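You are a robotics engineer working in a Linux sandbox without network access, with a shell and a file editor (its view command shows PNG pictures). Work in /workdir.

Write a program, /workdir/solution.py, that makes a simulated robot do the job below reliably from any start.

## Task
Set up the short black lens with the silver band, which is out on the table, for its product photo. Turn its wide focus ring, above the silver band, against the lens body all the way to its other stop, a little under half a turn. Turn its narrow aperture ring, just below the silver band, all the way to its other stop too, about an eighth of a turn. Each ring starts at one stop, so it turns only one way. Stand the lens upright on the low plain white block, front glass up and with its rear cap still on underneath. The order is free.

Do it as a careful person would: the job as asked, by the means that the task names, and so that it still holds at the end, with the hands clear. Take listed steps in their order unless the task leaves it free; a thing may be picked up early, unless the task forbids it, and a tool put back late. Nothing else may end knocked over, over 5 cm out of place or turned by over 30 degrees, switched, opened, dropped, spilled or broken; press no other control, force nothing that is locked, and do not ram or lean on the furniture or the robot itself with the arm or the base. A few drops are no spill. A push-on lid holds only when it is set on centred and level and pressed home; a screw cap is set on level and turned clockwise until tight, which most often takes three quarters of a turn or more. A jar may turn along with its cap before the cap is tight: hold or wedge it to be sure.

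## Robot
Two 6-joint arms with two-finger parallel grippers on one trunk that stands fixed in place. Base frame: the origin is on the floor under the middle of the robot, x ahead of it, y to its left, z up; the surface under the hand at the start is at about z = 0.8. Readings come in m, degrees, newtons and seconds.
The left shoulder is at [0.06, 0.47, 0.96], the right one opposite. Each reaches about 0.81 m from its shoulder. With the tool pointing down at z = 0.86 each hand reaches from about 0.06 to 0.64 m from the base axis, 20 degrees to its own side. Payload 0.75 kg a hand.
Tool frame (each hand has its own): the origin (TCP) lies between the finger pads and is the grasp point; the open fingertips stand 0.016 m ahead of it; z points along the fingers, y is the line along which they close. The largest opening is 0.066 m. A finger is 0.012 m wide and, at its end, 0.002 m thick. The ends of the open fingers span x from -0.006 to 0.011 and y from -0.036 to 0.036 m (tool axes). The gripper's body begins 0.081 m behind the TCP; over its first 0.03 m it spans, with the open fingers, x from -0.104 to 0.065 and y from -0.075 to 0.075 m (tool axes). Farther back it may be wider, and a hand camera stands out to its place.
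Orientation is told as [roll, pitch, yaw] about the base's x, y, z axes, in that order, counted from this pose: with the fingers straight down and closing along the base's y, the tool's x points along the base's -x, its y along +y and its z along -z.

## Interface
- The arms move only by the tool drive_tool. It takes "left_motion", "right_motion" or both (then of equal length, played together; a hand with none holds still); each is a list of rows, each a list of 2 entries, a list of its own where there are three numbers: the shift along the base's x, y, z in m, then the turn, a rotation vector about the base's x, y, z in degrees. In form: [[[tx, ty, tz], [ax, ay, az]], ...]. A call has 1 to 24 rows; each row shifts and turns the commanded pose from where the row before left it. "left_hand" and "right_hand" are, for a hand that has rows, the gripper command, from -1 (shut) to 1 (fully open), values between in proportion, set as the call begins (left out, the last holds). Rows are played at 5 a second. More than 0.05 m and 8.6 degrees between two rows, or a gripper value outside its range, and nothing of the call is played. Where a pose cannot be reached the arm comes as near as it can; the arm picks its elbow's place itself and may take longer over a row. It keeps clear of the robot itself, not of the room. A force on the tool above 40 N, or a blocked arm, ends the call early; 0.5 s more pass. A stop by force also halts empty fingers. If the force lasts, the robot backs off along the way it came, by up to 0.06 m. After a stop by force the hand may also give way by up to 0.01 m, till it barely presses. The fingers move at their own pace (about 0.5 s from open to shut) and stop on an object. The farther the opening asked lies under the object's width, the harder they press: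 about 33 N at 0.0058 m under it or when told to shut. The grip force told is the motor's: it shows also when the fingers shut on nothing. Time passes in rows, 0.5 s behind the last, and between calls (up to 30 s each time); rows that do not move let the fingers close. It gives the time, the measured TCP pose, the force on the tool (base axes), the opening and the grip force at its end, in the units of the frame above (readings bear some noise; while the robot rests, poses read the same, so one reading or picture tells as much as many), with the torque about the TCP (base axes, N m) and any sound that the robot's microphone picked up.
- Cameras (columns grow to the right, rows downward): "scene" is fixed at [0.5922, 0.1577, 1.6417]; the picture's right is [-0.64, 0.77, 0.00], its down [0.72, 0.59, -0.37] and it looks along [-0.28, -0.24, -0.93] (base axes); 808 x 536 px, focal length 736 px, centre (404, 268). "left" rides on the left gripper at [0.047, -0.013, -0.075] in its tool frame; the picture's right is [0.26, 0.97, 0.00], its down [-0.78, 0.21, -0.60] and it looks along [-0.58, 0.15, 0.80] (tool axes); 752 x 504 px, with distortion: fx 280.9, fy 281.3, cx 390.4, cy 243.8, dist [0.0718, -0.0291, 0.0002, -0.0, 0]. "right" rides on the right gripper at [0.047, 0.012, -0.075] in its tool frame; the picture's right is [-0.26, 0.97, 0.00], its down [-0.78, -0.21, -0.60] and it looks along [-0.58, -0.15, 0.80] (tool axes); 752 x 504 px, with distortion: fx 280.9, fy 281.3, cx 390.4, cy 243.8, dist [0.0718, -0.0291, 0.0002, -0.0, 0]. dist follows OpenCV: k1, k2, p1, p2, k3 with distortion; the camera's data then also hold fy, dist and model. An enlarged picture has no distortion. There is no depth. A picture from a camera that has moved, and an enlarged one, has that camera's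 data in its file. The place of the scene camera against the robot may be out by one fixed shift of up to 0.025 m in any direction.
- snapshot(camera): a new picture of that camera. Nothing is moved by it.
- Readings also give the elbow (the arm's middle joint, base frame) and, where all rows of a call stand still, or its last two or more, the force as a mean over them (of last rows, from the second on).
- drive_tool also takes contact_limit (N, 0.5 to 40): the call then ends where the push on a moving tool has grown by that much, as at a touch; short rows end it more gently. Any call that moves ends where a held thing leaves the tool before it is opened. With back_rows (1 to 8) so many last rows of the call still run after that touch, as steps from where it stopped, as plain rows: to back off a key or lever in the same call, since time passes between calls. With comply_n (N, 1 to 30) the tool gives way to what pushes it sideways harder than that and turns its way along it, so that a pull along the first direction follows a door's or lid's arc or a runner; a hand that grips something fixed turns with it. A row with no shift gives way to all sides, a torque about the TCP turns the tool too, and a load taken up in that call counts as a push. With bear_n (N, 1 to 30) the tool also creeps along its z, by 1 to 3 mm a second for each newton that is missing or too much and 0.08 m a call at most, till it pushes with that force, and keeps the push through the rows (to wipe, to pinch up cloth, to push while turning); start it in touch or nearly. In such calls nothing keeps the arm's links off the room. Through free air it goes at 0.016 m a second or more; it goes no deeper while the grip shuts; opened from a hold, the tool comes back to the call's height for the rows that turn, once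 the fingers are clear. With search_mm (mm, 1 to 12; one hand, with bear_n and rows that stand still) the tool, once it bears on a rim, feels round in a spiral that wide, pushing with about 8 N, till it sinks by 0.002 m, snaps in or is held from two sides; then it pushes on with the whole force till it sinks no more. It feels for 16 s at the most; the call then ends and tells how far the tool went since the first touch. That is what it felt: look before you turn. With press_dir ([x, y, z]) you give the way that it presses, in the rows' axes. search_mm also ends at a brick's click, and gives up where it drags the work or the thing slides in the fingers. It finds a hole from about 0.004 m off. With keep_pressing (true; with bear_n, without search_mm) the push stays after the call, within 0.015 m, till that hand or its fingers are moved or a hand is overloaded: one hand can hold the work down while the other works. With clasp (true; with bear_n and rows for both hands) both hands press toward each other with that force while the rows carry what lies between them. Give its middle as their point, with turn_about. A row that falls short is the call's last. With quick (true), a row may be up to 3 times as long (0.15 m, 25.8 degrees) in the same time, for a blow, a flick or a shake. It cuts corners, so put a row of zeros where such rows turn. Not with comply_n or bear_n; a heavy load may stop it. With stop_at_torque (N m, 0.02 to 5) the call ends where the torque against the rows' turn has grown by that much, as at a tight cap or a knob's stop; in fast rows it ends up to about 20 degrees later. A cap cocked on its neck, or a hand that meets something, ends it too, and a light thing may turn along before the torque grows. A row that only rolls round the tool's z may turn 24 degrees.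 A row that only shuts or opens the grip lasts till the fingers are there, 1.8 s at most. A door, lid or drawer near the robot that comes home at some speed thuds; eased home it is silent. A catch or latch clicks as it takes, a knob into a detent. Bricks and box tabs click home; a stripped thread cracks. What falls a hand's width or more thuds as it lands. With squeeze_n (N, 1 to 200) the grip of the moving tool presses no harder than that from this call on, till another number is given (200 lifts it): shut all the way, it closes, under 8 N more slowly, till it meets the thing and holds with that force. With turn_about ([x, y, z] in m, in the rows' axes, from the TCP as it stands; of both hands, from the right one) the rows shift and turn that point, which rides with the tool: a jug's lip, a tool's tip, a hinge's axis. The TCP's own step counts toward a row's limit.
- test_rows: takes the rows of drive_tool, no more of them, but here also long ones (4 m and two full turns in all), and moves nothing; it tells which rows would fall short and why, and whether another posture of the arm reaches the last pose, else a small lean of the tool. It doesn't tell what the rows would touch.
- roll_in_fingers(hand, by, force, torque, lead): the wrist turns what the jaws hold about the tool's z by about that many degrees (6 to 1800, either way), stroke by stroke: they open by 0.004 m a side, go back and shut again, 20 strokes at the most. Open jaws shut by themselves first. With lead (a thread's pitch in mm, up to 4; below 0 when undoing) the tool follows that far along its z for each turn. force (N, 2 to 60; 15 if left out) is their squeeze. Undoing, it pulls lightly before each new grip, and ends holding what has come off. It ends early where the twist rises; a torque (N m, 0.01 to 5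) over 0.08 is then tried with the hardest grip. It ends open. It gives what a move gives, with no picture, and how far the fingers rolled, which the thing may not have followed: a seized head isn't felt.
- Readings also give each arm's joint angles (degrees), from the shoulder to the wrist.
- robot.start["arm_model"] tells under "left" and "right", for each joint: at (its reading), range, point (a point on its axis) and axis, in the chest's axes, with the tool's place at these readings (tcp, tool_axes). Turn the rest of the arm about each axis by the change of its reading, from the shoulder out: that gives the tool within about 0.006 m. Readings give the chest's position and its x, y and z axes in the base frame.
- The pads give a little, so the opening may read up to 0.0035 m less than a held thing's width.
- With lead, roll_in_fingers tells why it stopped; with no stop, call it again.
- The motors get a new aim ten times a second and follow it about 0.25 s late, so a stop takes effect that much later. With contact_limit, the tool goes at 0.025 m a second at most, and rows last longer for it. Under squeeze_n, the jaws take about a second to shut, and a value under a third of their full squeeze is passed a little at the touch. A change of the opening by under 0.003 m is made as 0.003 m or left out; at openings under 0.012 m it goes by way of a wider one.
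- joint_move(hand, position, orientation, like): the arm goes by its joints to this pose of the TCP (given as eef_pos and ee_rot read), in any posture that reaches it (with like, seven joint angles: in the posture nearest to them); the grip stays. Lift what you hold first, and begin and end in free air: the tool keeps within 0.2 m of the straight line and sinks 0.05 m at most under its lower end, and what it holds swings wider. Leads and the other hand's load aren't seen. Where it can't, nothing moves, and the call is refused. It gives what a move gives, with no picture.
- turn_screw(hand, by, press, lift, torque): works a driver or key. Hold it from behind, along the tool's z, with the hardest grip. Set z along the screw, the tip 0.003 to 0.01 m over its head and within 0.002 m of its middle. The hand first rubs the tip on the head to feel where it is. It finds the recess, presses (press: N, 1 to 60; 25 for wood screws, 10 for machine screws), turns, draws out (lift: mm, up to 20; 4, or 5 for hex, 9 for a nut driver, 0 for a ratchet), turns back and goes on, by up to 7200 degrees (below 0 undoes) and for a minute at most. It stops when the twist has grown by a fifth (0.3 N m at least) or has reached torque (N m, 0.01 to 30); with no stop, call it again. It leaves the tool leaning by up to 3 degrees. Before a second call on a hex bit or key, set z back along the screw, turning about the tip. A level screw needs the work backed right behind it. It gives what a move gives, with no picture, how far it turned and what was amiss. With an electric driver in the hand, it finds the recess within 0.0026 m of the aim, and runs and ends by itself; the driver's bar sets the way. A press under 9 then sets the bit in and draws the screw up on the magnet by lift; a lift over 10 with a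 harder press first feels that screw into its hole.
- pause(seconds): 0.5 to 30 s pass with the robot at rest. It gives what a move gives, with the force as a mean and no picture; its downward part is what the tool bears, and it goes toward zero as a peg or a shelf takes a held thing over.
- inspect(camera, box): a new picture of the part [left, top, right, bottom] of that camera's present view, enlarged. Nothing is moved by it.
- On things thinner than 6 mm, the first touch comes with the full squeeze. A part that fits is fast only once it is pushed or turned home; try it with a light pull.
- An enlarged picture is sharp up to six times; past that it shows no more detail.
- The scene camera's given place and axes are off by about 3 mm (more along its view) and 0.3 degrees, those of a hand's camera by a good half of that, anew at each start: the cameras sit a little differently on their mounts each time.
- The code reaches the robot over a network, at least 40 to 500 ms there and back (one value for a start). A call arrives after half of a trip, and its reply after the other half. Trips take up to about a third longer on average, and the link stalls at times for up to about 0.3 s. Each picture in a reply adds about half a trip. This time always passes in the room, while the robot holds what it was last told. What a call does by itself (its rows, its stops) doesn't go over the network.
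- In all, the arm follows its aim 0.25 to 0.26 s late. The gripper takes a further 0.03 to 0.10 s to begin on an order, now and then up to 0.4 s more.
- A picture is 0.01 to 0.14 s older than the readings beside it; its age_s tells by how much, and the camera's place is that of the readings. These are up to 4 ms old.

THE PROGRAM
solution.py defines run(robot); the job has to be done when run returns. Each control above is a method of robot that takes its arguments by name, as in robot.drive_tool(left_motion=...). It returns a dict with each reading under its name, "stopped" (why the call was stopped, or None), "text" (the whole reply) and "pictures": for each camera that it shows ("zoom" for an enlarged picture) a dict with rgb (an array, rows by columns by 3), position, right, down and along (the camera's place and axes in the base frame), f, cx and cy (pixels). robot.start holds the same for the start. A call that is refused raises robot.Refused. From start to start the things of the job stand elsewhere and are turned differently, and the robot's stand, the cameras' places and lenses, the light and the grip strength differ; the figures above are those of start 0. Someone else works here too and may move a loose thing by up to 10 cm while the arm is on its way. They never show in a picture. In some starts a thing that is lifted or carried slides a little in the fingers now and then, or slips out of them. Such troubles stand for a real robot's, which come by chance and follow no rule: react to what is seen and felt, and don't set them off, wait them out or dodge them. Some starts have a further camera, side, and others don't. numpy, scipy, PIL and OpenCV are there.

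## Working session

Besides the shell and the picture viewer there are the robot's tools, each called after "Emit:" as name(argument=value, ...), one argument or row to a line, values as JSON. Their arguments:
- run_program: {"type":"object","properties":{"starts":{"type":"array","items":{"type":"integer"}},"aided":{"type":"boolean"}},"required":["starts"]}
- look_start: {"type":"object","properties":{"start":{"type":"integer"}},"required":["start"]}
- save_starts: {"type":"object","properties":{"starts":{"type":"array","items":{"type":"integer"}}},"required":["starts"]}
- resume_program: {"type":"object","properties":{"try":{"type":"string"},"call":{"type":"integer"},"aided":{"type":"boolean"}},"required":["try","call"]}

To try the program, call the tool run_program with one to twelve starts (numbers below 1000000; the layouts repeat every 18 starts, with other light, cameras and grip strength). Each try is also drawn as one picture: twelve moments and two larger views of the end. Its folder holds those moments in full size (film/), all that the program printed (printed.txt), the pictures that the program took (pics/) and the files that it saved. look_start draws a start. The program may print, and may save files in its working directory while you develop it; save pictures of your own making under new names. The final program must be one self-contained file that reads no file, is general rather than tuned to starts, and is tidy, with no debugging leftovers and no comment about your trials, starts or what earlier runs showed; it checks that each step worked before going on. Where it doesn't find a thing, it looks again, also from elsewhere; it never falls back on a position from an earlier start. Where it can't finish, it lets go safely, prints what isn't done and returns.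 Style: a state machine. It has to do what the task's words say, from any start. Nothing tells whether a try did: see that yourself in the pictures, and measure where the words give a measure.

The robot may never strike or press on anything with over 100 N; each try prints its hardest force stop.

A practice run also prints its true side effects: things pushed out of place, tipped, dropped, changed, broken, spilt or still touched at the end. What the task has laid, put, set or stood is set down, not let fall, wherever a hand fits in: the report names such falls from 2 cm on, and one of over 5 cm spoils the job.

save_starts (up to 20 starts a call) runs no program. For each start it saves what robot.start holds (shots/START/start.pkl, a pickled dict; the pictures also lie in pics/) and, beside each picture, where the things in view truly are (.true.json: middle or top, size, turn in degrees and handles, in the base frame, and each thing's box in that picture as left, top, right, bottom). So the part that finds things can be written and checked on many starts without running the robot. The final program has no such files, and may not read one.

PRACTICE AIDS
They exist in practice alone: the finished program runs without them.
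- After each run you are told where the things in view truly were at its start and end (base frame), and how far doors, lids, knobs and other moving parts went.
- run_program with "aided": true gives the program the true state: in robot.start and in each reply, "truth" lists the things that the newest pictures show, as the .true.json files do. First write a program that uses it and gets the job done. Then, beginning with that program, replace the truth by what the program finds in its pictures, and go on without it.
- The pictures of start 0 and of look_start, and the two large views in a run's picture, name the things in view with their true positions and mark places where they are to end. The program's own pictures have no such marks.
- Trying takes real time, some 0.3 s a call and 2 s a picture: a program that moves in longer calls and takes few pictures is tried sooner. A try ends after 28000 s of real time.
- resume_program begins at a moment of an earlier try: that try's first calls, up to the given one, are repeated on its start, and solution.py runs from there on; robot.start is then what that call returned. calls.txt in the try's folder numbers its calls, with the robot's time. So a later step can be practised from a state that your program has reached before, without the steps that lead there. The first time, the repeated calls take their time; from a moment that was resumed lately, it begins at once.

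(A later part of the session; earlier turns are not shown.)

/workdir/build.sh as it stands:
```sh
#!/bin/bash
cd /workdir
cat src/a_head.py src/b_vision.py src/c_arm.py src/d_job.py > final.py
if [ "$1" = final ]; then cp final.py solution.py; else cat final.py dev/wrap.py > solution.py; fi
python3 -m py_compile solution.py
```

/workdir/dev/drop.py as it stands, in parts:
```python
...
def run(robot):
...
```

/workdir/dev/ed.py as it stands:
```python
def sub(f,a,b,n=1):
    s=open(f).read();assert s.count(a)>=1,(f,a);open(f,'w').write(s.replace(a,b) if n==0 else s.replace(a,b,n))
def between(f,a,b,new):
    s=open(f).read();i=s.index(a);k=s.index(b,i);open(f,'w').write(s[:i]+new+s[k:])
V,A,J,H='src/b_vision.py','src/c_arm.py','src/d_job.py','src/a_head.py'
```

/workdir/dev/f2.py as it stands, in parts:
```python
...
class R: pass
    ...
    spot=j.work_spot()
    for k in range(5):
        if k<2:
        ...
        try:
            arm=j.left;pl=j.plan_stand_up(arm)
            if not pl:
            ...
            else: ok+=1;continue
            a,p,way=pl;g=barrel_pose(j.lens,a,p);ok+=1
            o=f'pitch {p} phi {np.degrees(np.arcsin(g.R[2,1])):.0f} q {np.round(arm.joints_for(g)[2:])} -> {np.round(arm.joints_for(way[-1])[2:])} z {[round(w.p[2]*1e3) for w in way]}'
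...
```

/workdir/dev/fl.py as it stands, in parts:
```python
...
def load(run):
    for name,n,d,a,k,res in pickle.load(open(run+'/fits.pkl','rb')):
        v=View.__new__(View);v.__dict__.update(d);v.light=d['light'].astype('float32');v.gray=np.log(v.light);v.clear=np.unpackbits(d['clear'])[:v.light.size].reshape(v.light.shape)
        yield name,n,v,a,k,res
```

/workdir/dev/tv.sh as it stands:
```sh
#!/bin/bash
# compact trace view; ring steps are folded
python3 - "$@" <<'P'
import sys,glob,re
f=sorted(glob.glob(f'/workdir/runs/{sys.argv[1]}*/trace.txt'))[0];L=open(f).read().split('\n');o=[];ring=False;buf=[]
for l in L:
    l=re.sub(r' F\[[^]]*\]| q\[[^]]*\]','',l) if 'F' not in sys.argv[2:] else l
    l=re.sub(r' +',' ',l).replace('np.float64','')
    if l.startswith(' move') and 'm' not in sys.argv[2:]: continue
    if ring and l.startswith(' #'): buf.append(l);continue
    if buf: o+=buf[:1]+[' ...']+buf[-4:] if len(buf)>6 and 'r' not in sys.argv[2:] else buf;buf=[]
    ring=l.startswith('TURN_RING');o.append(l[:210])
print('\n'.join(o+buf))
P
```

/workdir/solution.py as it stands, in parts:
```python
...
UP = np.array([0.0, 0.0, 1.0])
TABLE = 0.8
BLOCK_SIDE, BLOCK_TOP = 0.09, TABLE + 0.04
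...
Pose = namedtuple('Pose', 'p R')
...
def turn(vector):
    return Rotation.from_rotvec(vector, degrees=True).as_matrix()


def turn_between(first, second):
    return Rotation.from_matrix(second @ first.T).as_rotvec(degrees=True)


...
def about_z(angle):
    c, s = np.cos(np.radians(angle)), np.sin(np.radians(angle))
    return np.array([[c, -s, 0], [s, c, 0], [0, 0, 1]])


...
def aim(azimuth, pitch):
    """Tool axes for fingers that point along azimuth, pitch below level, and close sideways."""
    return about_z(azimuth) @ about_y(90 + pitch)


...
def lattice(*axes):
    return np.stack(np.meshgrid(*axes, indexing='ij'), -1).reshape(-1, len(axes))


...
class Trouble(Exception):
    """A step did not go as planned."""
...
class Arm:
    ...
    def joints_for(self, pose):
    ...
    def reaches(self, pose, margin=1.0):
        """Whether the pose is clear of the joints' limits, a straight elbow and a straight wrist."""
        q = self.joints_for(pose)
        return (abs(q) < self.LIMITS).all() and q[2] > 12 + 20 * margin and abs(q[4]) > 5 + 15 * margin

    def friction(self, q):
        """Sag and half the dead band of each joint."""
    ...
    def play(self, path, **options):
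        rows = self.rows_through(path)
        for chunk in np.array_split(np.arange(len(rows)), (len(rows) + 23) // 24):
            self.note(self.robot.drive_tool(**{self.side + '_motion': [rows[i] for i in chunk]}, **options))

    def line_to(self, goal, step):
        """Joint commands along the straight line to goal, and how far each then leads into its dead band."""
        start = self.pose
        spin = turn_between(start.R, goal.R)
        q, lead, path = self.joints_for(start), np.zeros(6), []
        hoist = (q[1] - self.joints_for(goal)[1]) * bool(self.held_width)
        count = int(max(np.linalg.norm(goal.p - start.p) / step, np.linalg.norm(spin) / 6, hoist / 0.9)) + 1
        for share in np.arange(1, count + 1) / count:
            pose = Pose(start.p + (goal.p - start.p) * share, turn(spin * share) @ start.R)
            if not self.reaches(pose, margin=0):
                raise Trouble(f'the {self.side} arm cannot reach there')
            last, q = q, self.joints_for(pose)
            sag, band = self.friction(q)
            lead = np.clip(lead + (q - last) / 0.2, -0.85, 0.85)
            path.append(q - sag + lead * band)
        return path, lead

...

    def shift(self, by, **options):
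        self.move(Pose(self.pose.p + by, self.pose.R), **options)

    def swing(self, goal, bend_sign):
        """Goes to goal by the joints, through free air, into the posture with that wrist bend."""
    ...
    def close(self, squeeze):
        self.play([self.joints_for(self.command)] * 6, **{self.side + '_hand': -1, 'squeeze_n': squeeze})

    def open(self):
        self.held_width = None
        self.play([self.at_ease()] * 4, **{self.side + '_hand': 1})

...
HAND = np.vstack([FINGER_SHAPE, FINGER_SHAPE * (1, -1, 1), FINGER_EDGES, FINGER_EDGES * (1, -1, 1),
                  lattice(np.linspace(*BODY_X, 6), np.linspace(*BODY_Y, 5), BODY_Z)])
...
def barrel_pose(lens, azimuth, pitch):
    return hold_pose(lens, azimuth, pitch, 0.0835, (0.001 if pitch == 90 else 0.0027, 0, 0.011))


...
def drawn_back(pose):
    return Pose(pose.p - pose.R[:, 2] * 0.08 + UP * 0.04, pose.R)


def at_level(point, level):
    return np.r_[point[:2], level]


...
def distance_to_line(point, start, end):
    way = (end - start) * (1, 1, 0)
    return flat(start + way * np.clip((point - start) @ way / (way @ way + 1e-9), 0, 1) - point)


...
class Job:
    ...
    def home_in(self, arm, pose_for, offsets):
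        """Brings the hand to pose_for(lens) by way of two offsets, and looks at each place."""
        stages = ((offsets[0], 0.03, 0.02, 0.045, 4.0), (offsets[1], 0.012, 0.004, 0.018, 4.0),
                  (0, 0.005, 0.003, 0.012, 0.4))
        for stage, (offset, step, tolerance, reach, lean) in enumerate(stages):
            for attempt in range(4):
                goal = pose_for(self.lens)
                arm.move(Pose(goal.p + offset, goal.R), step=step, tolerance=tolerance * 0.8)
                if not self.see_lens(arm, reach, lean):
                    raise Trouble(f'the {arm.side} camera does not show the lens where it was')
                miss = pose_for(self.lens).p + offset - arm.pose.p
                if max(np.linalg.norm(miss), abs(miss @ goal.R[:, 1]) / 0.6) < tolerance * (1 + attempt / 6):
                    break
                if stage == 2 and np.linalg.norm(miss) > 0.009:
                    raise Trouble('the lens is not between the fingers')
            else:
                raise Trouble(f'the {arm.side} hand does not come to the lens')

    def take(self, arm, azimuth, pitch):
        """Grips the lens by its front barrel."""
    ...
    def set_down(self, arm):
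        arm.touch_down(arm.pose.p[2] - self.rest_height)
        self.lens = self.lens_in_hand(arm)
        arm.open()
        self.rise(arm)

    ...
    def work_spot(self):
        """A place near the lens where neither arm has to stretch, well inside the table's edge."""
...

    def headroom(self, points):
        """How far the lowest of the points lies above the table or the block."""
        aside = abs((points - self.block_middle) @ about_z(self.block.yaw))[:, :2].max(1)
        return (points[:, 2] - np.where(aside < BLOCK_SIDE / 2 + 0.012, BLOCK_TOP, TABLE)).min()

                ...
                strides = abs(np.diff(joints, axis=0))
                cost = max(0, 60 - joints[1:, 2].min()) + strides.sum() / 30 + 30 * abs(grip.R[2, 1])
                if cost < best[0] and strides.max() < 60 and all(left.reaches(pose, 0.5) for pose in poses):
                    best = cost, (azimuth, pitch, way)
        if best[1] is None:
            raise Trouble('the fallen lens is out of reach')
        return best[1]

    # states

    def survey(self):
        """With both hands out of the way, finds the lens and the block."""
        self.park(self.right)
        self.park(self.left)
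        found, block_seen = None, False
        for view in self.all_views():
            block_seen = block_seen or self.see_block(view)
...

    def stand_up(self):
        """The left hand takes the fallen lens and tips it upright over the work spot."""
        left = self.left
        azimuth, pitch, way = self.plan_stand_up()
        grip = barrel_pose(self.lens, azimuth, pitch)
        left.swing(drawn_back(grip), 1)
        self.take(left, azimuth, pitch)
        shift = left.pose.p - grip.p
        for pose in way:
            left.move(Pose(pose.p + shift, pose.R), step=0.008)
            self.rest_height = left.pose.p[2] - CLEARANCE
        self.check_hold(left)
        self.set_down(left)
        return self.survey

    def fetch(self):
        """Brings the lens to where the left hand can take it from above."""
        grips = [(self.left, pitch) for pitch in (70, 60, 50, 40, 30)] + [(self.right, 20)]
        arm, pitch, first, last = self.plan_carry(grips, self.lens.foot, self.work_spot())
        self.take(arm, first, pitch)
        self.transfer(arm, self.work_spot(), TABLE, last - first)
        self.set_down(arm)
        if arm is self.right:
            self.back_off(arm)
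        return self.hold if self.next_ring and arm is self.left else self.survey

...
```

View /workdir/runs/018_start2/film.png

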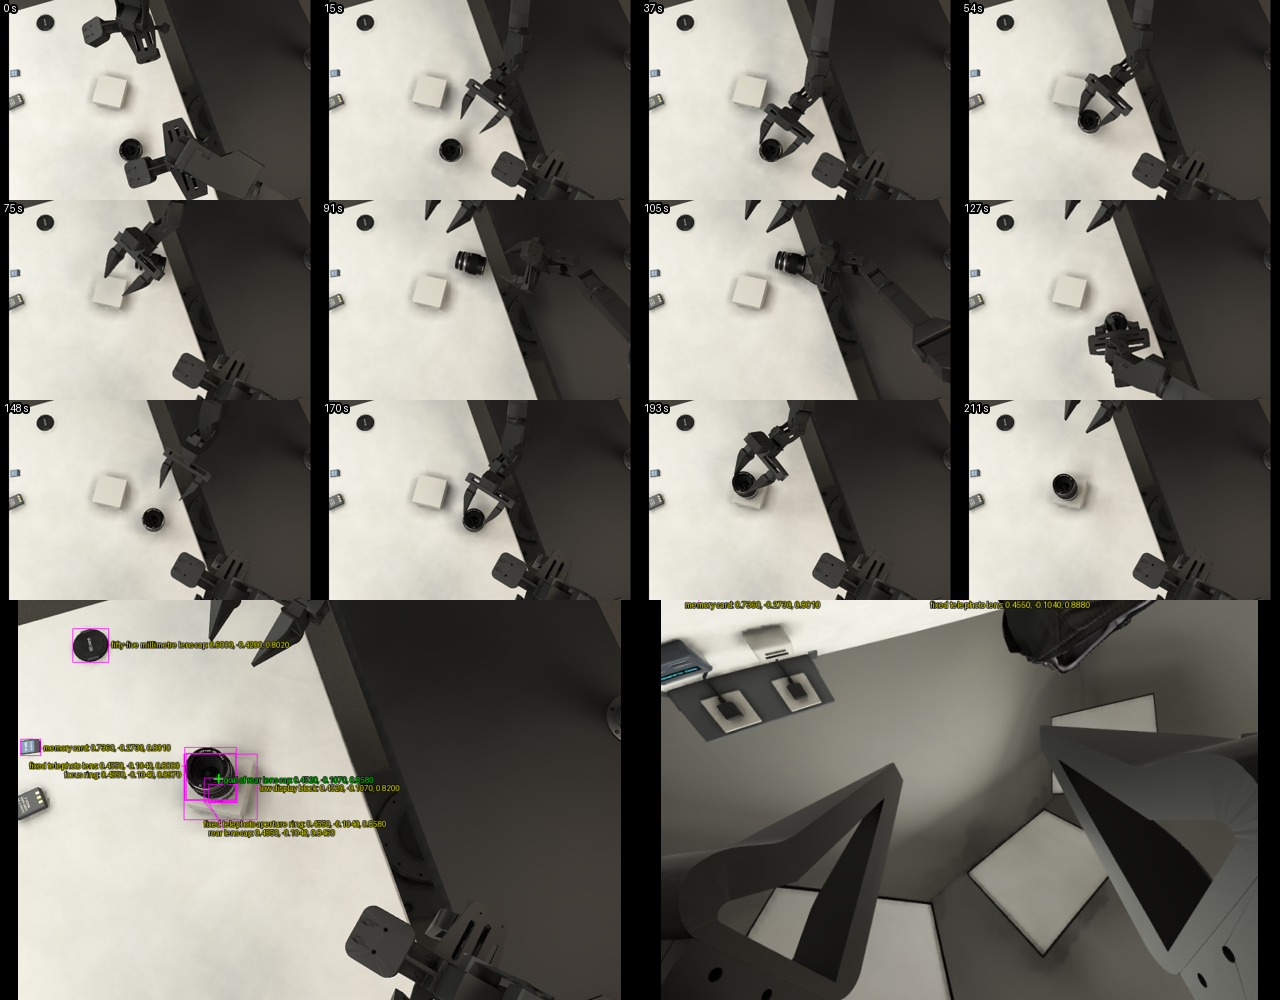

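```bash
cd /workdir; python3 - <<'E'
exec(open('dev/ed.py').read())
between(J,"    def headroom","    # states",'''    def headroom(self, pose):
        """How far the hand stays above the table and the block."""
        points = pose.p + HAND @ pose.R.T
        aside = abs((points - self.block_middle) @ about_z(self.block.yaw))[:, :2].max(1)
        return (points[:, 2] - np.where(aside < BLOCK_SIDE / 2 + 0.012, BLOCK_TOP, TABLE)).min()

    def plan_stand_up(self):
        """The left hand's grip on the fallen lens, as azimuth and pitch against it, and its way from there.

        The hand tips less than a right angle, since the lens swings some of the way by its own weight."""
        left, spot, best = self.left, self.work_spot(), (np.inf, None)
        for azimuth, pitch in lattice(range(0, 360, 10), (20, 30, 40, 120, 130, 140, 150)):
            grip = barrel_pose(self.lens, azimuth, pitch)
            if self.headroom(grip) < 0.008 or not left.reaches(grip, 0.5):
                continue
            height = 0.105 + (BLOCK_TOP if distance_to_line(self.block_middle, grip.p, spot) < 0.09 else TABLE)
            for end in range(0, 360, 20):
                spin = turn_between(grip.R, aim(end, pitch + 15 * np.sign(90 - pitch)))
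                way = [Pose(at_level(grip.p + (spot - grip.p) * share, height), turn(spin * share) @ grip.R)
                       for share in np.linspace(0, 1, 5)]
                poses = [drawn_back(grip), grip, *way, *(Pose(spot + UP * z, way[-1].R) for z in (0.08, 0.15))]
                joints = np.array([left.joints_for(pose) for pose in poses])
                strides = abs(np.diff(joints, axis=0))
                cost = max(0, 60 - joints[1:, 2].min()) + strides.sum() / 30 + 20 * abs(grip.R[2, 1])
                if cost < best[0] and strides.max() < 60 and all(
                        left.reaches(pose, 0.5) and self.headroom(pose) > 0.008 for pose in poses):
                    best = cost, (azimuth, pitch, way)
        if best[1] is None:
            raise Trouble('the fallen lens is out of reach')
        return best[1]

''')
between(J,"    def stand_up","    def fetch",'''    def stand_up(self):
        """The left hand takes the fallen lens and tips it upright over the work spot."""
        left = self.left
        self.progress[-1].done = False   # it has lain on its focus ring
        azimuth, pitch, way = self.plan_stand_up()
        grip = barrel_pose(self.lens, azimuth, pitch)
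        left.swing(drawn_back(grip), 1)
        self.take(left, azimuth, pitch)
        shift = left.pose.p - grip.p
        self.rest_height = TABLE + 0.087 + shift[2]
        for pose in way:
            left.move(Pose(pose.p + shift, pose.R), step=0.008)
        left.close(6)   # lets it hang straight
        left.close(15)
        self.set_down(left)
        return self.survey

''')
between(A,"    def line_to","    def shift(",'''    def line_to(self, goal, step, by_turns=False):
        """Joint commands along the straight line to goal, and how far each then leads into its dead band.

        By turns, the shoulder and the elbow never pull at the same time."""
        start = self.pose
        spin = turn_between(start.R, goal.R)
        q, lead, path = self.joints_for(start), np.zeros(6), []
        hoist = (q[1] - self.joints_for(goal)[1]) * bool(self.held_width)
        count = int(max(np.linalg.norm(goal.p - start.p) / step, np.linalg.norm(spin) / 6, hoist / 0.9)) + 1
        for share in np.arange(1, count + 1) / count:
            pose = Pose(start.p + (goal.p - start.p) * share, turn(spin * share) @ start.R)
            if not self.reaches(pose, margin=0):
                raise Trouble(f'the {self.side} arm cannot reach there')
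            last, q = q, self.joints_for(pose)
            sag, band = self.friction(q)
            lead = np.clip(lead + (q - last) / 0.2, -0.85, 0.85)
            command, joint = q - sag + lead * band, np.arange(6)
            if by_turns:
                path += [np.where(joint == 2, last - sag, command)] * 2 + [np.where(joint == 1, q - sag, command)] * 2
            else:
                path.append(command)
        if by_turns:
            lead[2] = lead[1]
        return path, lead

    def move(self, goal, step=0.025, tolerance=0.01):
        """Goes straight to goal, till the tool is within tolerance, and half of it across the fingers.

        Under a load the joints' friction alone can trip the stop on force: then they go on by turns."""
        q, stops = self.joints_for(goal), 0
        for _ in range(5):
            path, lead = self.line_to(goal, step, by_turns=stops > 0)
            sag, band = self.friction(q)
            try:
                self.play(path + [q - sag + band * np.where(lead < 0, -1, 1) * size for size in self.SHAKE])
            except Stopped:
                stops += 1
                if stops > 2 or not self.held_width:
                    raise
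                continue
            self.bias += np.clip(self.joints_for(self.pose) - q, -1, 1) * (0.3, 0.6, 0.5, 0.2, 0.4, 0.2)
            miss = self.pose.p - goal.p
            if np.linalg.norm(miss) < tolerance and abs(miss @ goal.R[:, 1]) < tolerance / 2:
                break

''')
s=open('dev/f2.py').read()
i=s.index("            arm=j.left;pl");k=s.index("g=barrel_pose")
s=s[:i]+"            arm=j.left;a,p,way=j.plan_stand_up();"+s[k:]
s=s.replace("range(5)","range(4)").replace("k<2","k<3")
open('dev/f2.py','w').write(s)
E
cat > dev/after1.py <<'E'
def AFTER(j, spy):
    j.offset = np.zeros(3)
    j.hold = j.fetch = lambda: None
    j.run()
E
./build.sh; python3 dev/f2.py | awk '{print}' | cut -c1-110; cat dev/drop.py dev/after1.py >> solution.py; python3 -m py_compile solution.py
```

```text
0 0 [0.449 0.038] 100 pitch 150 phi 0 q [ 78. -32.  38.  63.] -> [70. 49. 70. 74.] z [905, 905, 905, 905, 905]
0 1 [ 0.405 -0.032] 153 pitch 30 phi -3 q [ 70.  31.  43. 123.] -> [ 74. -50.  65. 105.] z [905, 905, 905, 905
0 2 [ 0.413 -0.012] 149 pitch 150 phi -1 q [ 78.  25.  33. -47.] -> [ 70. -49.  69. -74.] z [905, 905, 905, 90
0 3 [0.489 0.112] 10 the fallen lens is out of reach 0.8s
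1 0 [ 0.442 -0.049] 136 pitch 30 phi 4 q [ 68.   4.  32. 165.] -> [ 84. -55.  50.  98.] z [905, 905, 905, 905,
1 1 [ 0.444 -0.058] 145 pitch 30 phi 5 q [ 64.  14.  35. 146.] -> [ 84. -55.  50.  98.] z [905, 905, 905, 905,
1 2 [ 0.541 -0.003] 74 pitch 30 phi -34 q [ 61. -42.  27. -68.] -> [  71.   49.   68. -106.] z [905, 905, 905,
1 3 [0.405 0.16 ] 94 pitch 20 phi -4 q [ 101.  -23.   36. -108.] -> [  93.   73.   50. -114.] z [905, 905, 905
2 0 [ 0.388 -0.015] 124 pitch 150 phi 4 q [85.  9. 25. -8.] -> [80. 53. 56. 79.] z [905, 905, 905, 905, 905] 1
2 1 [ 0.346 -0.034] 157 pitch 20 phi 3 q [ 72.  16.  46. 126.] -> [ 77. -62.  67. 113.] z [905, 905, 905, 905,
2 2 [0.422 0.001] 89 pitch 150 phi -1 q [ 70. -33.  47.  69.] -> [80. 53. 56. 79.] z [905, 905, 905, 905, 905]
2 3 [0.479 0.077] 349 the fallen lens is out of reach 0.9s
3 0 [0.43  0.027] 118 pitch 20 phi 2 q [  77.  -11.   41. -157.] -> [  88.   70.   54. -113.] z [905, 905, 905
3 1 [0.385 0.012] 156 pitch 20 phi 4 q [ 80.  13.  41. 134.] -> [ 72. -59.  72. 114.] z [905, 905, 905, 905, 9
3 2 [0.513 0.037] 67 pitch 20 phi -27 q [ 65. -25.  35. -80.] -> [  75.   60.   70. -114.] z [905, 905, 905, 9
3 3 [0.475 0.117] 22 pitch 20 phi -32 q [ 60. -42.  63. -21.] -> [ 68. -57.  77. 115.] z [905, 905, 905, 905, 
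4 0 [0.436 0.071] 161 pitch 20 phi -1 q [ 82.  18.  43. 134.] -> [ 83. -67.  58. 112.] z [905, 905, 905, 905, 
4 1 [0.485 0.127] 122 pitch 20 phi -2 q [  86.   -9.   36. -151.] -> [  77.   62.   67. -114.] z [905, 905, 90
4 2 [0.451 0.092] 127 pitch 20 phi 3 q [  87.  -12.   37. -159.] -> [  75.   61.   68. -113.] z [905, 905, 905
4 3 [0.46  0.047] 295 the fallen lens is out of reach 0.3s
5 0 [ 0.442 -0.04 ] 120 pitch 150 phi 0 q [69. -8. 32. 14.] -> [84. 55. 51. 82.] z [905, 905, 905, 905, 905] 1
5 1 [ 0.44  -0.066] 125 pitch 140 phi -5 q [ 73. -14.  18.  12.] -> [ 68. -38.  68. -83.] z [905, 905, 905, 90
5 2 [ 0.42  -0.066] 170 pitch 120 phi -10 q [  68.   81.   48. -126.] -> [  67.  -14.   64. -121.] z [905, 905
5 3 [0.341 0.102] 170 pitch 20 phi 0 q [ 99.  25.  41. 108.] -> [ 91. -71.  54. 115.] z [905, 905, 905, 905, 9
6 0 [0.498 0.034] 106 pitch 150 phi 6 q [ 72. -23.  34.  53.] -> [73. 50. 67. 75.] z [905, 905, 905, 905, 905]
6 1 [0.419 0.013] 128 pitch 150 phi -2 q [86. -6. 24.  6.] -> [ 70. -49.  69. -74.] z [905, 905, 905, 905, 905
6 2 [0.507 0.051] 109 pitch 150 phi -1 q [ 69. -29.  41.  55.] -> [73. 50. 67. 75.] z [905, 905, 905, 905, 905
6 3 [0.488 0.084] 347 the fallen lens is out of reach 0.8s
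7 0 [ 0.575 -0.001] 109 pitch 120 phi 9 q [ 66. -92.  30. 121.] -> [ 67.  12.  62. 128.] z [905, 905, 905, 905
7 1 [ 0.526 -0.008] 90 pitch 140 phi 20 q [ 64. -47.  30.  96.] -> [70. 38. 63. 88.] z [905, 905, 905, 905, 90
7 2 [ 0.481 -0.029] 152 pitch 140 phi 2 q [ 68.  42.  31. -60.] -> [ 74. -39.  58. -92.] z [905, 905, 905, 905
7 3 [0.493 0.064] 319 the fallen lens is out of reach 0.3s
8 0 [0.413 0.013] 132 pitch 150 phi 2 q [ 87.  10.  24. -14.] -> [70. 49. 70. 74.] z [905, 905, 905, 905, 905]
8 1 [0.492 0.038] 56 pitch 20 phi -26 q [ 63. -31.  42. -67.] -> [  71.   59.   73. -114.] z [905, 905, 905, 9
8 2 [ 0.391 -0.005] 127 pitch 150 phi -3 q [87. -6. 24.  3.] -> [ 75. -51.  64. -76.] z [905, 905, 905, 905, 9
8 3 [0.391 0.164] 114 pitch 20 phi -4 q [ 109.  -13.   27. -140.] -> [  98.   76.   49. -117.] z [905, 905, 90
9 0 [0.429 0.023] 134 pitch 150 phi 4 q [ 86.  16.  25. -19.] -> [70. 49. 70. 74.] z [905, 905, 905, 905, 905]
9 1 [0.537 0.06 ] 73 pitch 150 phi 23 q [ 63. -39.  41. 109.] -> [73. 50. 67. 75.] z [905, 905, 905, 905, 905]
9 2 [0.52  0.072] 80 pitch 120 phi 0 q [ 58. -68.  67. 114.] -> [ 63.  15.  70. 102.] z [905, 905, 905, 905, 9
9 3 [0.409 0.031] 261 the fallen lens is out of reach 0.8s
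10 0 [0.375 0.074] 164 pitch 20 phi -4 q [ 88.  24.  46. 119.] -> [ 81. -61.  69. 117.] z [905, 905, 905, 905,
10 1 [0.37  0.083] 136 pitch 150 phi -4 q [107.   3.  14. -12.] -> [ 92. -58.  48. -79.] z [905, 905, 905, 905
10 2 [0.392 0.085] 161 pitch 20 phi -1 q [ 92.  20.  39. 128.] -> [ 96. -71.  54. 118.] z [905, 905, 905, 905,
10 3 [0.383 0.18 ] 88 pitch 120 phi -2 q [111. -80.  61. 142.] -> [ 86.   9.  52. 145.] z [905, 905, 905, 905,
11 0 [0.509 0.041] 91 pitch 130 phi 1 q [ 68. -63.  49. 103.] -> [67. 27. 67. 94.] z [905, 905, 905, 905, 905]
11 1 [0.428 0.002] 130 pitch 150 phi -0 q [82.  1. 26. -3.] -> [ 70. -49.  69. -74.] z [905, 905, 905, 905, 90
11 2 [0.486 0.043] 122 pitch 150 phi 2 q [ 79. -15.  29.  28.] -> [73. 50. 67. 75.] z [905, 905, 905, 905, 905
11 3 [0.353 0.119] 164 pitch 20 phi -4 q [101.  27.  41. 116.] -> [ 94. -70.  55. 117.] z [905, 905, 905, 905,
12 0 [0.417 0.066] 134 pitch 20 phi -4 q [ 89.  10.  35. 169.] -> [ 71. -59.  74. 114.] z [905, 905, 905, 905,
12 1 [0.459 0.073] 96 pitch 20 phi 4 q [  70.  -22.   54. -120.] -> [  75.   60.   70. -114.] z [905, 905, 905
12 2 [0.505 0.068] 69 pitch 130 phi 19 q [ 64. -63.  59. 132.] -> [ 75.  25.  55. 113.] z [905, 905, 905, 905,
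12 3 [0.393 0.164] 113 pitch 20 phi -3 q [ 109.  -16.   28. -136.] -> [  98.   75.   49. -117.] z [905, 905, 9
13 0 [0.509 0.003] 124 pitch 140 phi 4 q [ 76. -16.  17.  27.] -> [70. 38. 66. 84.] z [905, 905, 905, 905, 905
13 1 [ 0.432 -0.037] 155 pitch 30 phi 5 q [ 69.  23.  36. 128.] -> [ 70. -49.  69. 106.] z [905, 905, 905, 905
13 2 [ 0.456 -0.011] 136 pitch 150 phi -4 q [74. -1. 29. -7.] -> [ 70. -49.  69. -74.] z [905, 905, 905, 905, 
13 3 [0.35 0.1 ] 180 pitch 20 phi -0 q [93. 25. 47. 99.] -> [ 90. -70.  55. 115.] z [905, 905, 905, 905, 905] 
14 0 [0.572 0.017] 74 pitch 30 phi -34 q [ 56. -42.  30. -67.] -> [  57.   44.   84. -112.] z [905, 905, 905, 
14 1 [0.562 0.017] 108 pitch 120 phi -2 q [ 69. -88.  37. 110.] -> [ 69.  13.  62. 125.] z [905, 905, 905, 905
14 2 [0.531 0.018] 110 pitch 130 phi -0 q [ 74. -71.  29.  94.] -> [68. 27. 66. 95.] z [905, 905, 905, 905, 90
14 3 [0.461 0.156] 54 pitch 20 phi -4 q [ 65. -22.  67. -69.] -> [  79.   62.   67. -115.] z [905, 905, 905, 9
15 0 [ 0.396 -0.038] 145 pitch 150 phi -5 q [ 76.  17.  30. -40.] -> [ 74. -50.  66. -75.] z [905, 905, 905, 9
15 1 [ 0.412 -0.024] 156 pitch 150 phi -4 q [ 73.  26.  36. -57.] -> [ 70. -49.  69. -74.] z [905, 905, 905, 9
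15 2 [0.51  0.027] 72 pitch 130 phi 22 q [ 61. -65.  53. 131.] -> [ 74.  25.  56. 111.] z [905, 905, 905, 905,
15 3 [0.458 0.041] 303 the fallen lens is out of reach 1.1s
16 0 [ 0.477 -0.025] 107 pitch 140 phi -3 q [ 69. -44.  32.  62.] -> [79. 40. 52. 97.] z [905, 905, 905, 905, 
16 1 [ 0.429 -0.059] 119 pitch 30 phi 1 q [  68.  -10.   33. -165.] -> [  82.   54.   55. -100.] z [905, 905, 
16 2 [ 0.477 -0.026] 86 pitch 130 phi 6 q [ 66. -64.  43. 105.] -> [ 73.  25.  57. 110.] z [905, 905, 905, 905
16 3 [0.48  0.085] 356 the fallen lens is out of reach 1.2s
17 0 [ 0.483 -0.046] 160 pitch 130 phi -0 q [ 67.  65.  34. -91.] -> [  73.  -26.   59. -106.] z [905, 905, 90
17 1 [0.529 0.002] 119 pitch 40 phi 1 q [  70.  -36.   25. -130.] -> [ 71.  38.  65. -95.] z [905, 905, 905, 9
17 2 [0.592 0.019] 110 pitch 120 phi -0 q [ 62. -84.  36. 106.] -> [ 63.  15.  69. 104.] z [905, 905, 905, 905
17 3 [0.405 0.168] 103 pitch 20 phi -3 q [ 104.  -22.   34. -117.] -> [  94.   75.   48. -114.] z [905, 905, 9
64 72
```

Emit:
run_program(
  starts=[0,1,6,7,11,13,14,17],
  aided=true,
)

```text
start 0: the program ran to its end; ended at 150 s after 61 calls; force stops 0; side effects: none; picture: runs/019_start0/film.png
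truly, at the start (base frame, m): focus ring middle [0.49, 0.09, 0.857], turned to 0.0 degrees (shut 0.0, open 150.0); fixed telephoto aperture ring middle [0.49, 0.09, 0.818], turned to 0.0 degrees (shut 0.0, open 45.0); rear lens cap middle [0.49, 0.09, 0.806], turned -90.0 degrees; low display block middle [0.509, -0.076, 0.82], turned -120.0 degrees; fixed telephoto lens middle [0.49, 0.09, 0.848], turned -90.0 degrees; zip pull middle [0.662, 0.32, 0.86], turned -169.0 degrees
truly, at the end (base frame, m): focus ring middle [0.421, 0.085, 0.857], turned to 0.0 degrees (shut 0.0, open 150.0); fixed telephoto aperture ring middle [0.421, 0.085, 0.818], turned to 0.0 degrees (shut 0.0, open 45.0); low display block middle [0.508, -0.078, 0.82], turned -118.0 degrees; fixed telephoto lens middle [0.421, 0.085, 0.848], turned -124.0 degrees; fifty-five millimetre lens cap middle [0.65, -0.42, 0.802], turned -90.0 degrees; zip pull middle [0.662, 0.32, 0.86], turned -169.0 degrees
truly, parts that move: focus ring turns from 0 (shut) to 150 (open) degrees: 0 at the start, 0 to 0 on the way, 0 at the end; fixed telephoto aperture ring turns from 0 (shut) to 45 (open) degrees: 0 at the start, 0 to 0 on the way, 0 at the end
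dropped:  cap[0.529, 0.039, 0.833] y-20.0 t90 foc 0.0 ap 0.0 [0.543, 0.078, 0.833] block [0.508, -0.078, 0.82]
Not done: the aperture ring is not at its other stop; the focus ring is not at its other stop; the lens is not standing on the block

start 1: the program ran to its end; ended at 164 s after 74 calls; force stops 0; side effects: none; picture: runs/019_start1/film.png
truly, at the start (base frame, m): focus ring middle [0.49, 0.04, 0.857], turned to 0.0 degrees (shut 0.0, open 150.0); fixed telephoto aperture ring middle [0.49, 0.04, 0.818], turned to 0.0 degrees (shut 0.0, open 45.0); rear lens cap middle [0.49, 0.04, 0.806], turned -90.0 degrees; low display block middle [0.539, -0.118, 0.82], turned 30.0 degrees; fixed telephoto lens middle [0.49, 0.04, 0.848], turned -90.0 degrees; zip pull middle [0.662, 0.27, 0.86], turned -169.0 degrees
truly, at the end (base frame, m): focus ring middle [0.402, 0.074, 0.857], turned to 0.2 degrees (shut 0.0, open 150.0); fixed telephoto aperture ring middle [0.402, 0.074, 0.818], turned to 0.0 degrees (shut 0.0, open 45.0); rear lens cap middle [0.402, 0.074, 0.806], turned 174.0 degrees; low display block middle [0.539, -0.118, 0.82], turned 30.0 degrees; fixed telephoto lens middle [0.402, 0.074, 0.848], turned 174.0 degrees; fifty-five millimetre lens cap middle [0.65, -0.47, 0.802], turned -90.0 degrees; zip pull middle [0.662, 0.27, 0.86], turned -169.0 degrees
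truly, parts that move: focus ring turns from 0 (shut) to 150 (open) degrees: 0 at the start, 0 to 0.2 on the way, 0.2 at the end; fixed telephoto aperture ring turns from 0 (shut) to 45 (open) degrees: 0 at the start, 0 to 0 on the way, 0 at the end; battery door turns from 0 (shut) to 110 (open) degrees: 0 at the start, 0 to 0 on the way, 0 at the end; card door turns from 0 (shut) to 120 (open) degrees: -0 at the start, -0 to -0 on the way, -0 at the end
dropped:  cap[0.539, -0.041, 0.833] y-147.0 t90 foc 0.0 ap 0.0 [0.516, -0.006, 0.833] block [0.539, -0.118, 0.82]
Not done: the aperture ring is not at its other stop; the focus ring is not at its other stop; the lens is not standing on the block

start 6: the program ran to its end; ended at 151 s after 57 calls; force stops 0; side effects: rear cap tipped; picture: runs/019_start6/film.png
truly, at the start (base frame, m): focus ring middle [0.49, 0.09, 0.857], turned to 0.0 degrees (shut 0.0, open 150.0); fixed telephoto aperture ring middle [0.49, 0.09, 0.818], turned to 0.0 degrees (shut 0.0, open 45.0); rear lens cap middle [0.49, 0.09, 0.806], turned -90.0 degrees; low display block middle [0.514, -0.07, 0.82], turned 38.0 degrees; fixed telephoto lens middle [0.49, 0.09, 0.848], turned -90.0 degrees; zip pull middle [0.662, 0.32, 0.86], turned -169.0 degrees
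truly, at the end (base frame, m): focus ring middle [0.582, 0.046, 0.833], turned to 0.4 degrees (shut 0.0, open 150.0); fixed telephoto aperture ring middle [0.552, 0.021, 0.833], turned to 0.0 degrees (shut 0.0, open 45.0); rear lens cap middle [0.542, 0.013, 0.833], turned -51.0 degrees; low display block middle [0.514, -0.07, 0.82], turned 38.0 degrees; fixed telephoto lens middle [0.575, 0.04, 0.833], turned -51.0 degrees; fifty-five millimetre lens cap middle [0.65, -0.42, 0.802], turned -90.0 degrees; zip pull middle [0.662, 0.32, 0.86], turned -169.0 degrees
truly, parts that move: focus ring turns from 0 (shut) to 150 (open) degrees: 0 at the start, 0 to 0.4 on the way, 0.4 at the end; fixed telephoto aperture ring turns from 0 (shut) to 45 (open) degrees: 0 at the start, 0 to 0 on the way, 0 at the end
dropped:  cap[0.542, 0.013, 0.833] y-51.0 t90 foc 0.4 ap 0.0 [0.575, 0.04, 0.833] block [0.514, -0.07, 0.82]
stand_up: the fallen lens is out of reach
stand_up: the fallen lens is out of reach
stand_up: the fallen lens is out of reach
stand_up: the fallen lens is out of reach
stand_up: the fallen lens is out of reach
stand_up: the fallen lens is out of reach
stand_up: the fallen lens is out of reach
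Not done: the aperture ring is not at its other stop; the focus ring is not at its other stop; the lens is not standing on the block

start 7: the program ran to its end; ended at 135 s after 65 calls; force stops 0; side effects: none; picture: runs/019_start7/film.png
truly, at the start (base frame, m): focus ring middle [0.54, 0.04, 0.857], turned to 0.0 degrees (shut 0.0, open 150.0); fixed telephoto aperture ring middle [0.54, 0.04, 0.818], turned to 0.0 degrees (shut 0.0, open 45.0); rear lens cap middle [0.54, 0.04, 0.806], turned -90.0 degrees; low display block middle [0.573, -0.118, 0.82], turned 5.0 degrees; fixed telephoto lens middle [0.54, 0.04, 0.848], turned -90.0 degrees; zip pull middle [0.712, 0.27, 0.86], turned -169.0 degrees
truly, at the end (base frame, m): focus ring middle [0.452, 0.111, 0.857], turned to 0.9 degrees (shut 0.0, open 150.0); low display block middle [0.573, -0.118, 0.82], turned 5.0 degrees; fixed telephoto lens middle [0.452, 0.111, 0.848], turned -153.0 degrees
truly, parts that move: focus ring turns from 0 (shut) to 150 (open) degrees: 0 at the start, 0 to 1.6 on the way, 0.9 at the end; fixed telephoto aperture ring turns from 0 (shut) to 45 (open) degrees: 0 at the start, 0 to 0.1 on the way, 0 at the end; card door turns from 0 (shut) to 120 (open) degrees: -0 at the start, -0 to -0 on the way, -0 at the end; zoom ring turns from 0 (shut) to 70 (open) degrees: 0 at the start, 0 to 0 on the way, 0 at the end
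dropped:  cap[0.565, -0.038, 0.833] y3.0 t90 foc 0.8 ap 0.0 [0.563, 0.005, 0.833] block [0.573, -0.118, 0.82]
Not done: the aperture ring is not at its other stop; the focus ring is not at its other stop; the lens is not standing on the block

start 11: the program ran to its end; ended at 133 s after 61 calls; force stops 0; side effects: none; picture: runs/019_start11/film.png
truly, at the start (base frame, m): focus ring middle [0.49, 0.09, 0.857], turned to 0.0 degrees (shut 0.0, open 150.0); fixed telephoto aperture ring middle [0.49, 0.09, 0.818], turned to 0.0 degrees (shut 0.0, open 45.0); rear lens cap middle [0.49, 0.09, 0.806], turned -90.0 degrees; low display block middle [0.532, -0.063, 0.82], turned 38.0 degrees; fixed telephoto lens middle [0.49, 0.09, 0.848], turned -90.0 degrees
truly, at the end (base frame, m): focus ring middle [0.391, 0.088, 0.857], turned to 0.0 degrees (shut 0.0, open 150.0); fixed telephoto aperture ring middle [0.391, 0.088, 0.818], turned to 0.0 degrees (shut 0.0, open 45.0); low display block middle [0.532, -0.063, 0.82], turned 38.0 degrees; fixed telephoto lens middle [0.391, 0.088, 0.848], turned 171.0 degrees; zip pull middle [0.662, 0.32, 0.86], turned -169.0 degrees
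truly, parts that move: focus ring turns from 0 (shut) to 150 (open) degrees: 0 at the start, 0 to 0 on the way, 0 at the end; fixed telephoto aperture ring turns from 0 (shut) to 45 (open) degrees: 0 at the start, 0 to 0 on the way, 0 at the end
dropped:  cap[0.533, 0.019, 0.833] y-173.0 t90 foc 0.0 ap 0.0 [0.528, 0.061, 0.833] block [0.532, -0.063, 0.82]
Not done: the aperture ring is not at its other stop; the focus ring is not at its other stop; the lens is not standing on the block

start 13: the program ran to its end; ended at 159 s after 73 calls; force stops 0; side effects: none; picture: runs/019_start13/film.png
truly, at the start (base frame, m): focus ring middle [0.49, 0.09, 0.857], turned to 0.0 degrees (shut 0.0, open 150.0); fixed telephoto aperture ring middle [0.49, 0.09, 0.818], turned to 0.0 degrees (shut 0.0, open 45.0); rear lens cap middle [0.49, 0.09, 0.806], turned -90.0 degrees; low display block middle [0.531, -0.114, 0.82], turned 118.0 degrees; fixed telephoto lens middle [0.49, 0.09, 0.848], turned -90.0 degrees; zip pull middle [0.662, 0.32, 0.86], turned -169.0 degrees
truly, at the end (base frame, m): focus ring middle [0.412, 0.069, 0.857], turned to 0.0 degrees (shut 0.0, open 150.0); fixed telephoto aperture ring middle [0.412, 0.069, 0.818], turned to 0.0 degrees (shut 0.0, open 45.0); low display block middle [0.531, -0.114, 0.82], turned 118.0 degrees; fixed telephoto lens middle [0.412, 0.069, 0.848], turned 134.0 degrees; fifty-five millimetre lens cap middle [0.65, -0.42, 0.802], turned -90.0 degrees; zip pull middle [0.662, 0.32, 0.86], turned -169.0 degrees
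truly, parts that move: focus ring turns from 0 (shut) to 150 (open) degrees: 0 at the start, 0 to 0.2 on the way, 0 at the end; fixed telephoto aperture ring turns from 0 (shut) to 45 (open) degrees: 0 at the start, 0 to 0 on the way, 0 at the end
dropped:  cap[0.489, -0.063, 0.833] y-153.0 t90 foc 0.0 ap 0.0 [0.47, -0.025, 0.833] block [0.531, -0.114, 0.82]
Not done: the aperture ring is not at its other stop; the focus ring is not at its other stop; the lens is not standing on the block

start 14: the program ran to its end; ended at 130 s after 62 calls; force stops 0; side effects: none; picture: runs/019_start14/film.png
truly, at the start (base frame, m): focus ring middle [0.54, 0.04, 0.857], turned to 0.0 degrees (shut 0.0, open 150.0); fixed telephoto aperture ring middle [0.54, 0.04, 0.818], turned to 0.0 degrees (shut 0.0, open 45.0); rear lens cap middle [0.54, 0.04, 0.806], turned -90.0 degrees; low display block middle [0.57, -0.1, 0.82], turned -82.0 degrees; fixed telephoto lens middle [0.54, 0.04, 0.848], turned -90.0 degrees; zip pull middle [0.712, 0.27, 0.86], turned -169.0 degrees
truly, at the end (base frame, m): focus ring middle [0.419, 0.077, 0.857], turned to 0.2 degrees (shut 0.0, open 150.0); fixed telephoto aperture ring middle [0.419, 0.077, 0.818], turned to 0.0 degrees (shut 0.0, open 45.0); rear lens cap middle [0.419, 0.077, 0.806], turned 176.0 degrees; low display block middle [0.57, -0.1, 0.82], turned -82.0 degrees; fixed telephoto lens middle [0.419, 0.077, 0.848], turned 176.0 degrees
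truly, parts that move: focus ring turns from 0 (shut) to 150 (open) degrees: 0 at the start, 0 to 0.3 on the way, 0.2 at the end; fixed telephoto aperture ring turns from 0 (shut) to 45 (open) degrees: 0 at the start, 0 to 0 on the way, 0 at the end
dropped:  cap[0.545, -0.041, 0.833] y-175.0 t90 foc 0.2 ap 0.0 [0.541, 0.001, 0.833] block [0.57, -0.1, 0.82]
Not done: the aperture ring is not at its other stop; the focus ring is not at its other stop; the lens is not standing on the block

start 17: the program ran to its end; ended at 130 s after 63 calls; force stops 0; side effects: none; picture: runs/019_start17/film.png
truly, at the start (base frame, m): focus ring middle [0.54, 0.04, 0.857], turned to 0.0 degrees (shut 0.0, open 150.0); fixed telephoto aperture ring middle [0.54, 0.04, 0.818], turned to 0.0 degrees (shut 0.0, open 45.0); rear lens cap middle [0.54, 0.04, 0.806], turned -90.0 degrees; low display block middle [0.584, -0.098, 0.82], turned -126.0 degrees; fixed telephoto lens middle [0.54, 0.04, 0.848], turned -90.0 degrees
truly, at the end (base frame, m): focus ring middle [0.432, 0.077, 0.857], turned to 0.6 degrees (shut 0.0, open 150.0); fixed telephoto aperture ring middle [0.432, 0.077, 0.818], turned to 0.0 degrees (shut 0.0, open 45.0); rear lens cap middle [0.432, 0.077, 0.806], turned 9.0 degrees; low display block middle [0.584, -0.098, 0.82], turned -126.0 degrees; fixed telephoto lens middle [0.432, 0.077, 0.848], turned 9.0 degrees
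truly, parts that move: focus ring turns from 0 (shut) to 150 (open) degrees: 0 at the start, 0 to 0.7 on the way, 0.6 at the end; fixed telephoto aperture ring turns from 0 (shut) to 45 (open) degrees: 0 at the start, 0 to 0 on the way, 0 at the end
dropped:  cap[0.535, -0.046, 0.833] y-125.0 t90 foc 0.0 ap 0.0 [0.501, -0.021, 0.833] block [0.584, -0.098, 0.82]
Not done: the aperture ring is not at its other stop; the focus ring is not at its other stop; the lens is not standing on the block
```

```bash
cd /workdir; for s in 0 1 7 11 13 14 17; do echo -n "$s: "; dev/tv.sh 019_start$s | awk '/^STAND_UP/{f=1} /^SURVEY/{f=0} f' | python3 -c "
import sys,re
for l in sys.stdin:
    if l.startswith('TAKE'): print(l.strip(),end=' | ')
    m=re.search(r'n(\d+) p\[.* ([\d.]+) ?\] .* w ([\d.]+) .*cap\[.*, ([\d.]+)\] y\S+ t(\d+)',l)
    if m: print(f'n{m[1]}:{float(m[4])*1e3-800:.0f}/t{m[5]}',end=' ')
    m=re.search(r'track_lens.*share (\S+)',l)
    if m: print('s'+m[1],end=' ')
print()"; done
```

```text
0: n0:33/t90 TAKE left 230 150 | n10:33/t90 s0.96 n13:33/t90 n9:33/t90 s0.98 n13:33/t90 s0.98 n6:33/t90 n6:33/t90 n16:91/t90 n15:70/t71 n13:48/t52 n13:32/t34 n13:26/t16 n6:23/t7 n6:23/t7 n10:12/t8 n2:11/t8 n2:9/t8 n2:9/t8 n4:6/t0 n16:6/t0 
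1: n0:33/t90 TAKE left 120 40 | n10:33/t90 s0.86 n9:33/t90 s0.85 n13:33/t90 s0.86 n9:33/t90 s0.82 n14:33/t90 n9:33/t90 n9:33/t90 n9:33/t90 n9:33/t90 s0.89 n9:33/t90 s0.88 n6:32/t89 n6:32/t89 n17:73/t73 n13:61/t59 n13:35/t41 n13:20/t21 n13:13/t5 n6:13/t5 n6:14/t5 n10:8/t5 n2:8/t5 n2:8/t5 n2:8/t4 n4:7/t2 n15:6/t0 
7: n0:33/t90 TAKE left 250 130 | n10:33/t90 s0.98 n13:33/t90 s0.97 n13:33/t90 n9:33/t90 n9:33/t90 s1.00 n6:32/t88 n6:32/t88 n16:46/t56 n14:36/t42 n13:24/t27 n13:21/t16 n13:26/t20 n6:21/t9 n6:22/t9 n10:12/t8 n2:12/t9 n2:10/t8 n2:9/t7 n2:8/t6 n4:6/t0 n15:6/t0 
11: n0:33/t90 TAKE left 280 120 | n10:33/t90 s1.00 n13:33/t90 s0.91 n13:33/t90 s0.98 n6:33/t90 n6:33/t90 n16:93/t89 n13:71/t73 n13:50/t54 n13:32/t34 n13:25/t15 n6:23/t9 n6:23/t9 n10:12/t9 n2:11/t9 n2:10/t9 n2:9/t9 n4:6/t0 n16:6/t0 
13: n0:33/t90 TAKE left 120 30 | n10:33/t90 s0.70 n13:33/t90 s0.82 n9:33/t90 n9:33/t90 s0.79 n13:33/t90 n9:33/t90 s0.77 n6:33/t89 n6:33/t89 n16:70/t72 n14:57/t58 n14:38/t39 n14:26/t18 n14:26/t3 n6:26/t3 n6:27/t4 n10:15/t3 n2:13/t3 n2:9/t3 n2:7/t2 n2:7/t2 n2:7/t2 n4:6/t0 n16:6/t0 
14: n0:33/t90 TAKE left 270 120 | n10:33/t90 s1.00 n15:33/t90 n9:33/t90 s1.00 n9:33/t90 s0.96 n13:33/t90 s1.00 n9:33/t90 s0.97 n6:33/t90 n6:33/t90 n17:75/t76 n13:57/t60 n13:33/t42 n13:17/t23 n13:8/t3 n6:8/t3 n6:8/t3 n10:7/t2 n2:7/t2 n2:6/t2 n2:6/t2 n4:6/t0 n16:6/t0 
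17: n0:33/t90 TAKE left 330 150 | n10:33/t90 s0.94 n10:33/t90 s0.93 n13:33/t90 n9:33/t90 s0.94 n14:33/t90 s0.97 n6:33/t90 n6:33/t90 n16:76/t83 n14:64/t66 n14:48/t46 n14:32/t24 n14:33/t7 n6:34/t6 n6:35/t6 n10:22/t7 n2:21/t7 n2:17/t7 n2:12/t7 n2:9/t7 n2:9/t6 n2:8/t6 n4:6/t0 n18:6/t0 
```

```bash
cd /workdir; python3 - <<'E'
import glob,pickle,numpy as np
n=0
for f in sorted(glob.glob('runs/01[4-9]_*/log.pkl')):
    L=pickle.load(open(f,'rb'));last={};n+=1
    for i,(name,k,r) in enumerate(L):
        for t in r.get('truth',[]):
            if 'centre' not in t or t['name']=='zip pull': continue
            c=np.array(t['centre']);nm=t['name']
            if nm in last:
                d=np.linalg.norm(c-last[nm])
                lenspart=nm in('focus ring','fixed telephoto aperture ring','rear lens cap','fixed telephoto lens')
                if d>0.008 and not lenspart: print(f,i,nm,last[nm],c)
                if d>0.012 and nm=='fixed telephoto lens' and min(L[i][2].get('left_width',.066),L[i][2].get('right_width',.066),L[i-1][2].get('left_width',.066),L[i-1][2].get('right_width',.066),L[i-2][2].get('left_width',.066),L[i-2][2].get('right_width',.066))>0.065 and c[2]>0.84: print(f,i,nm,last[nm],c)
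            last[nm]=c
print(n)
E
```

```text
56
```

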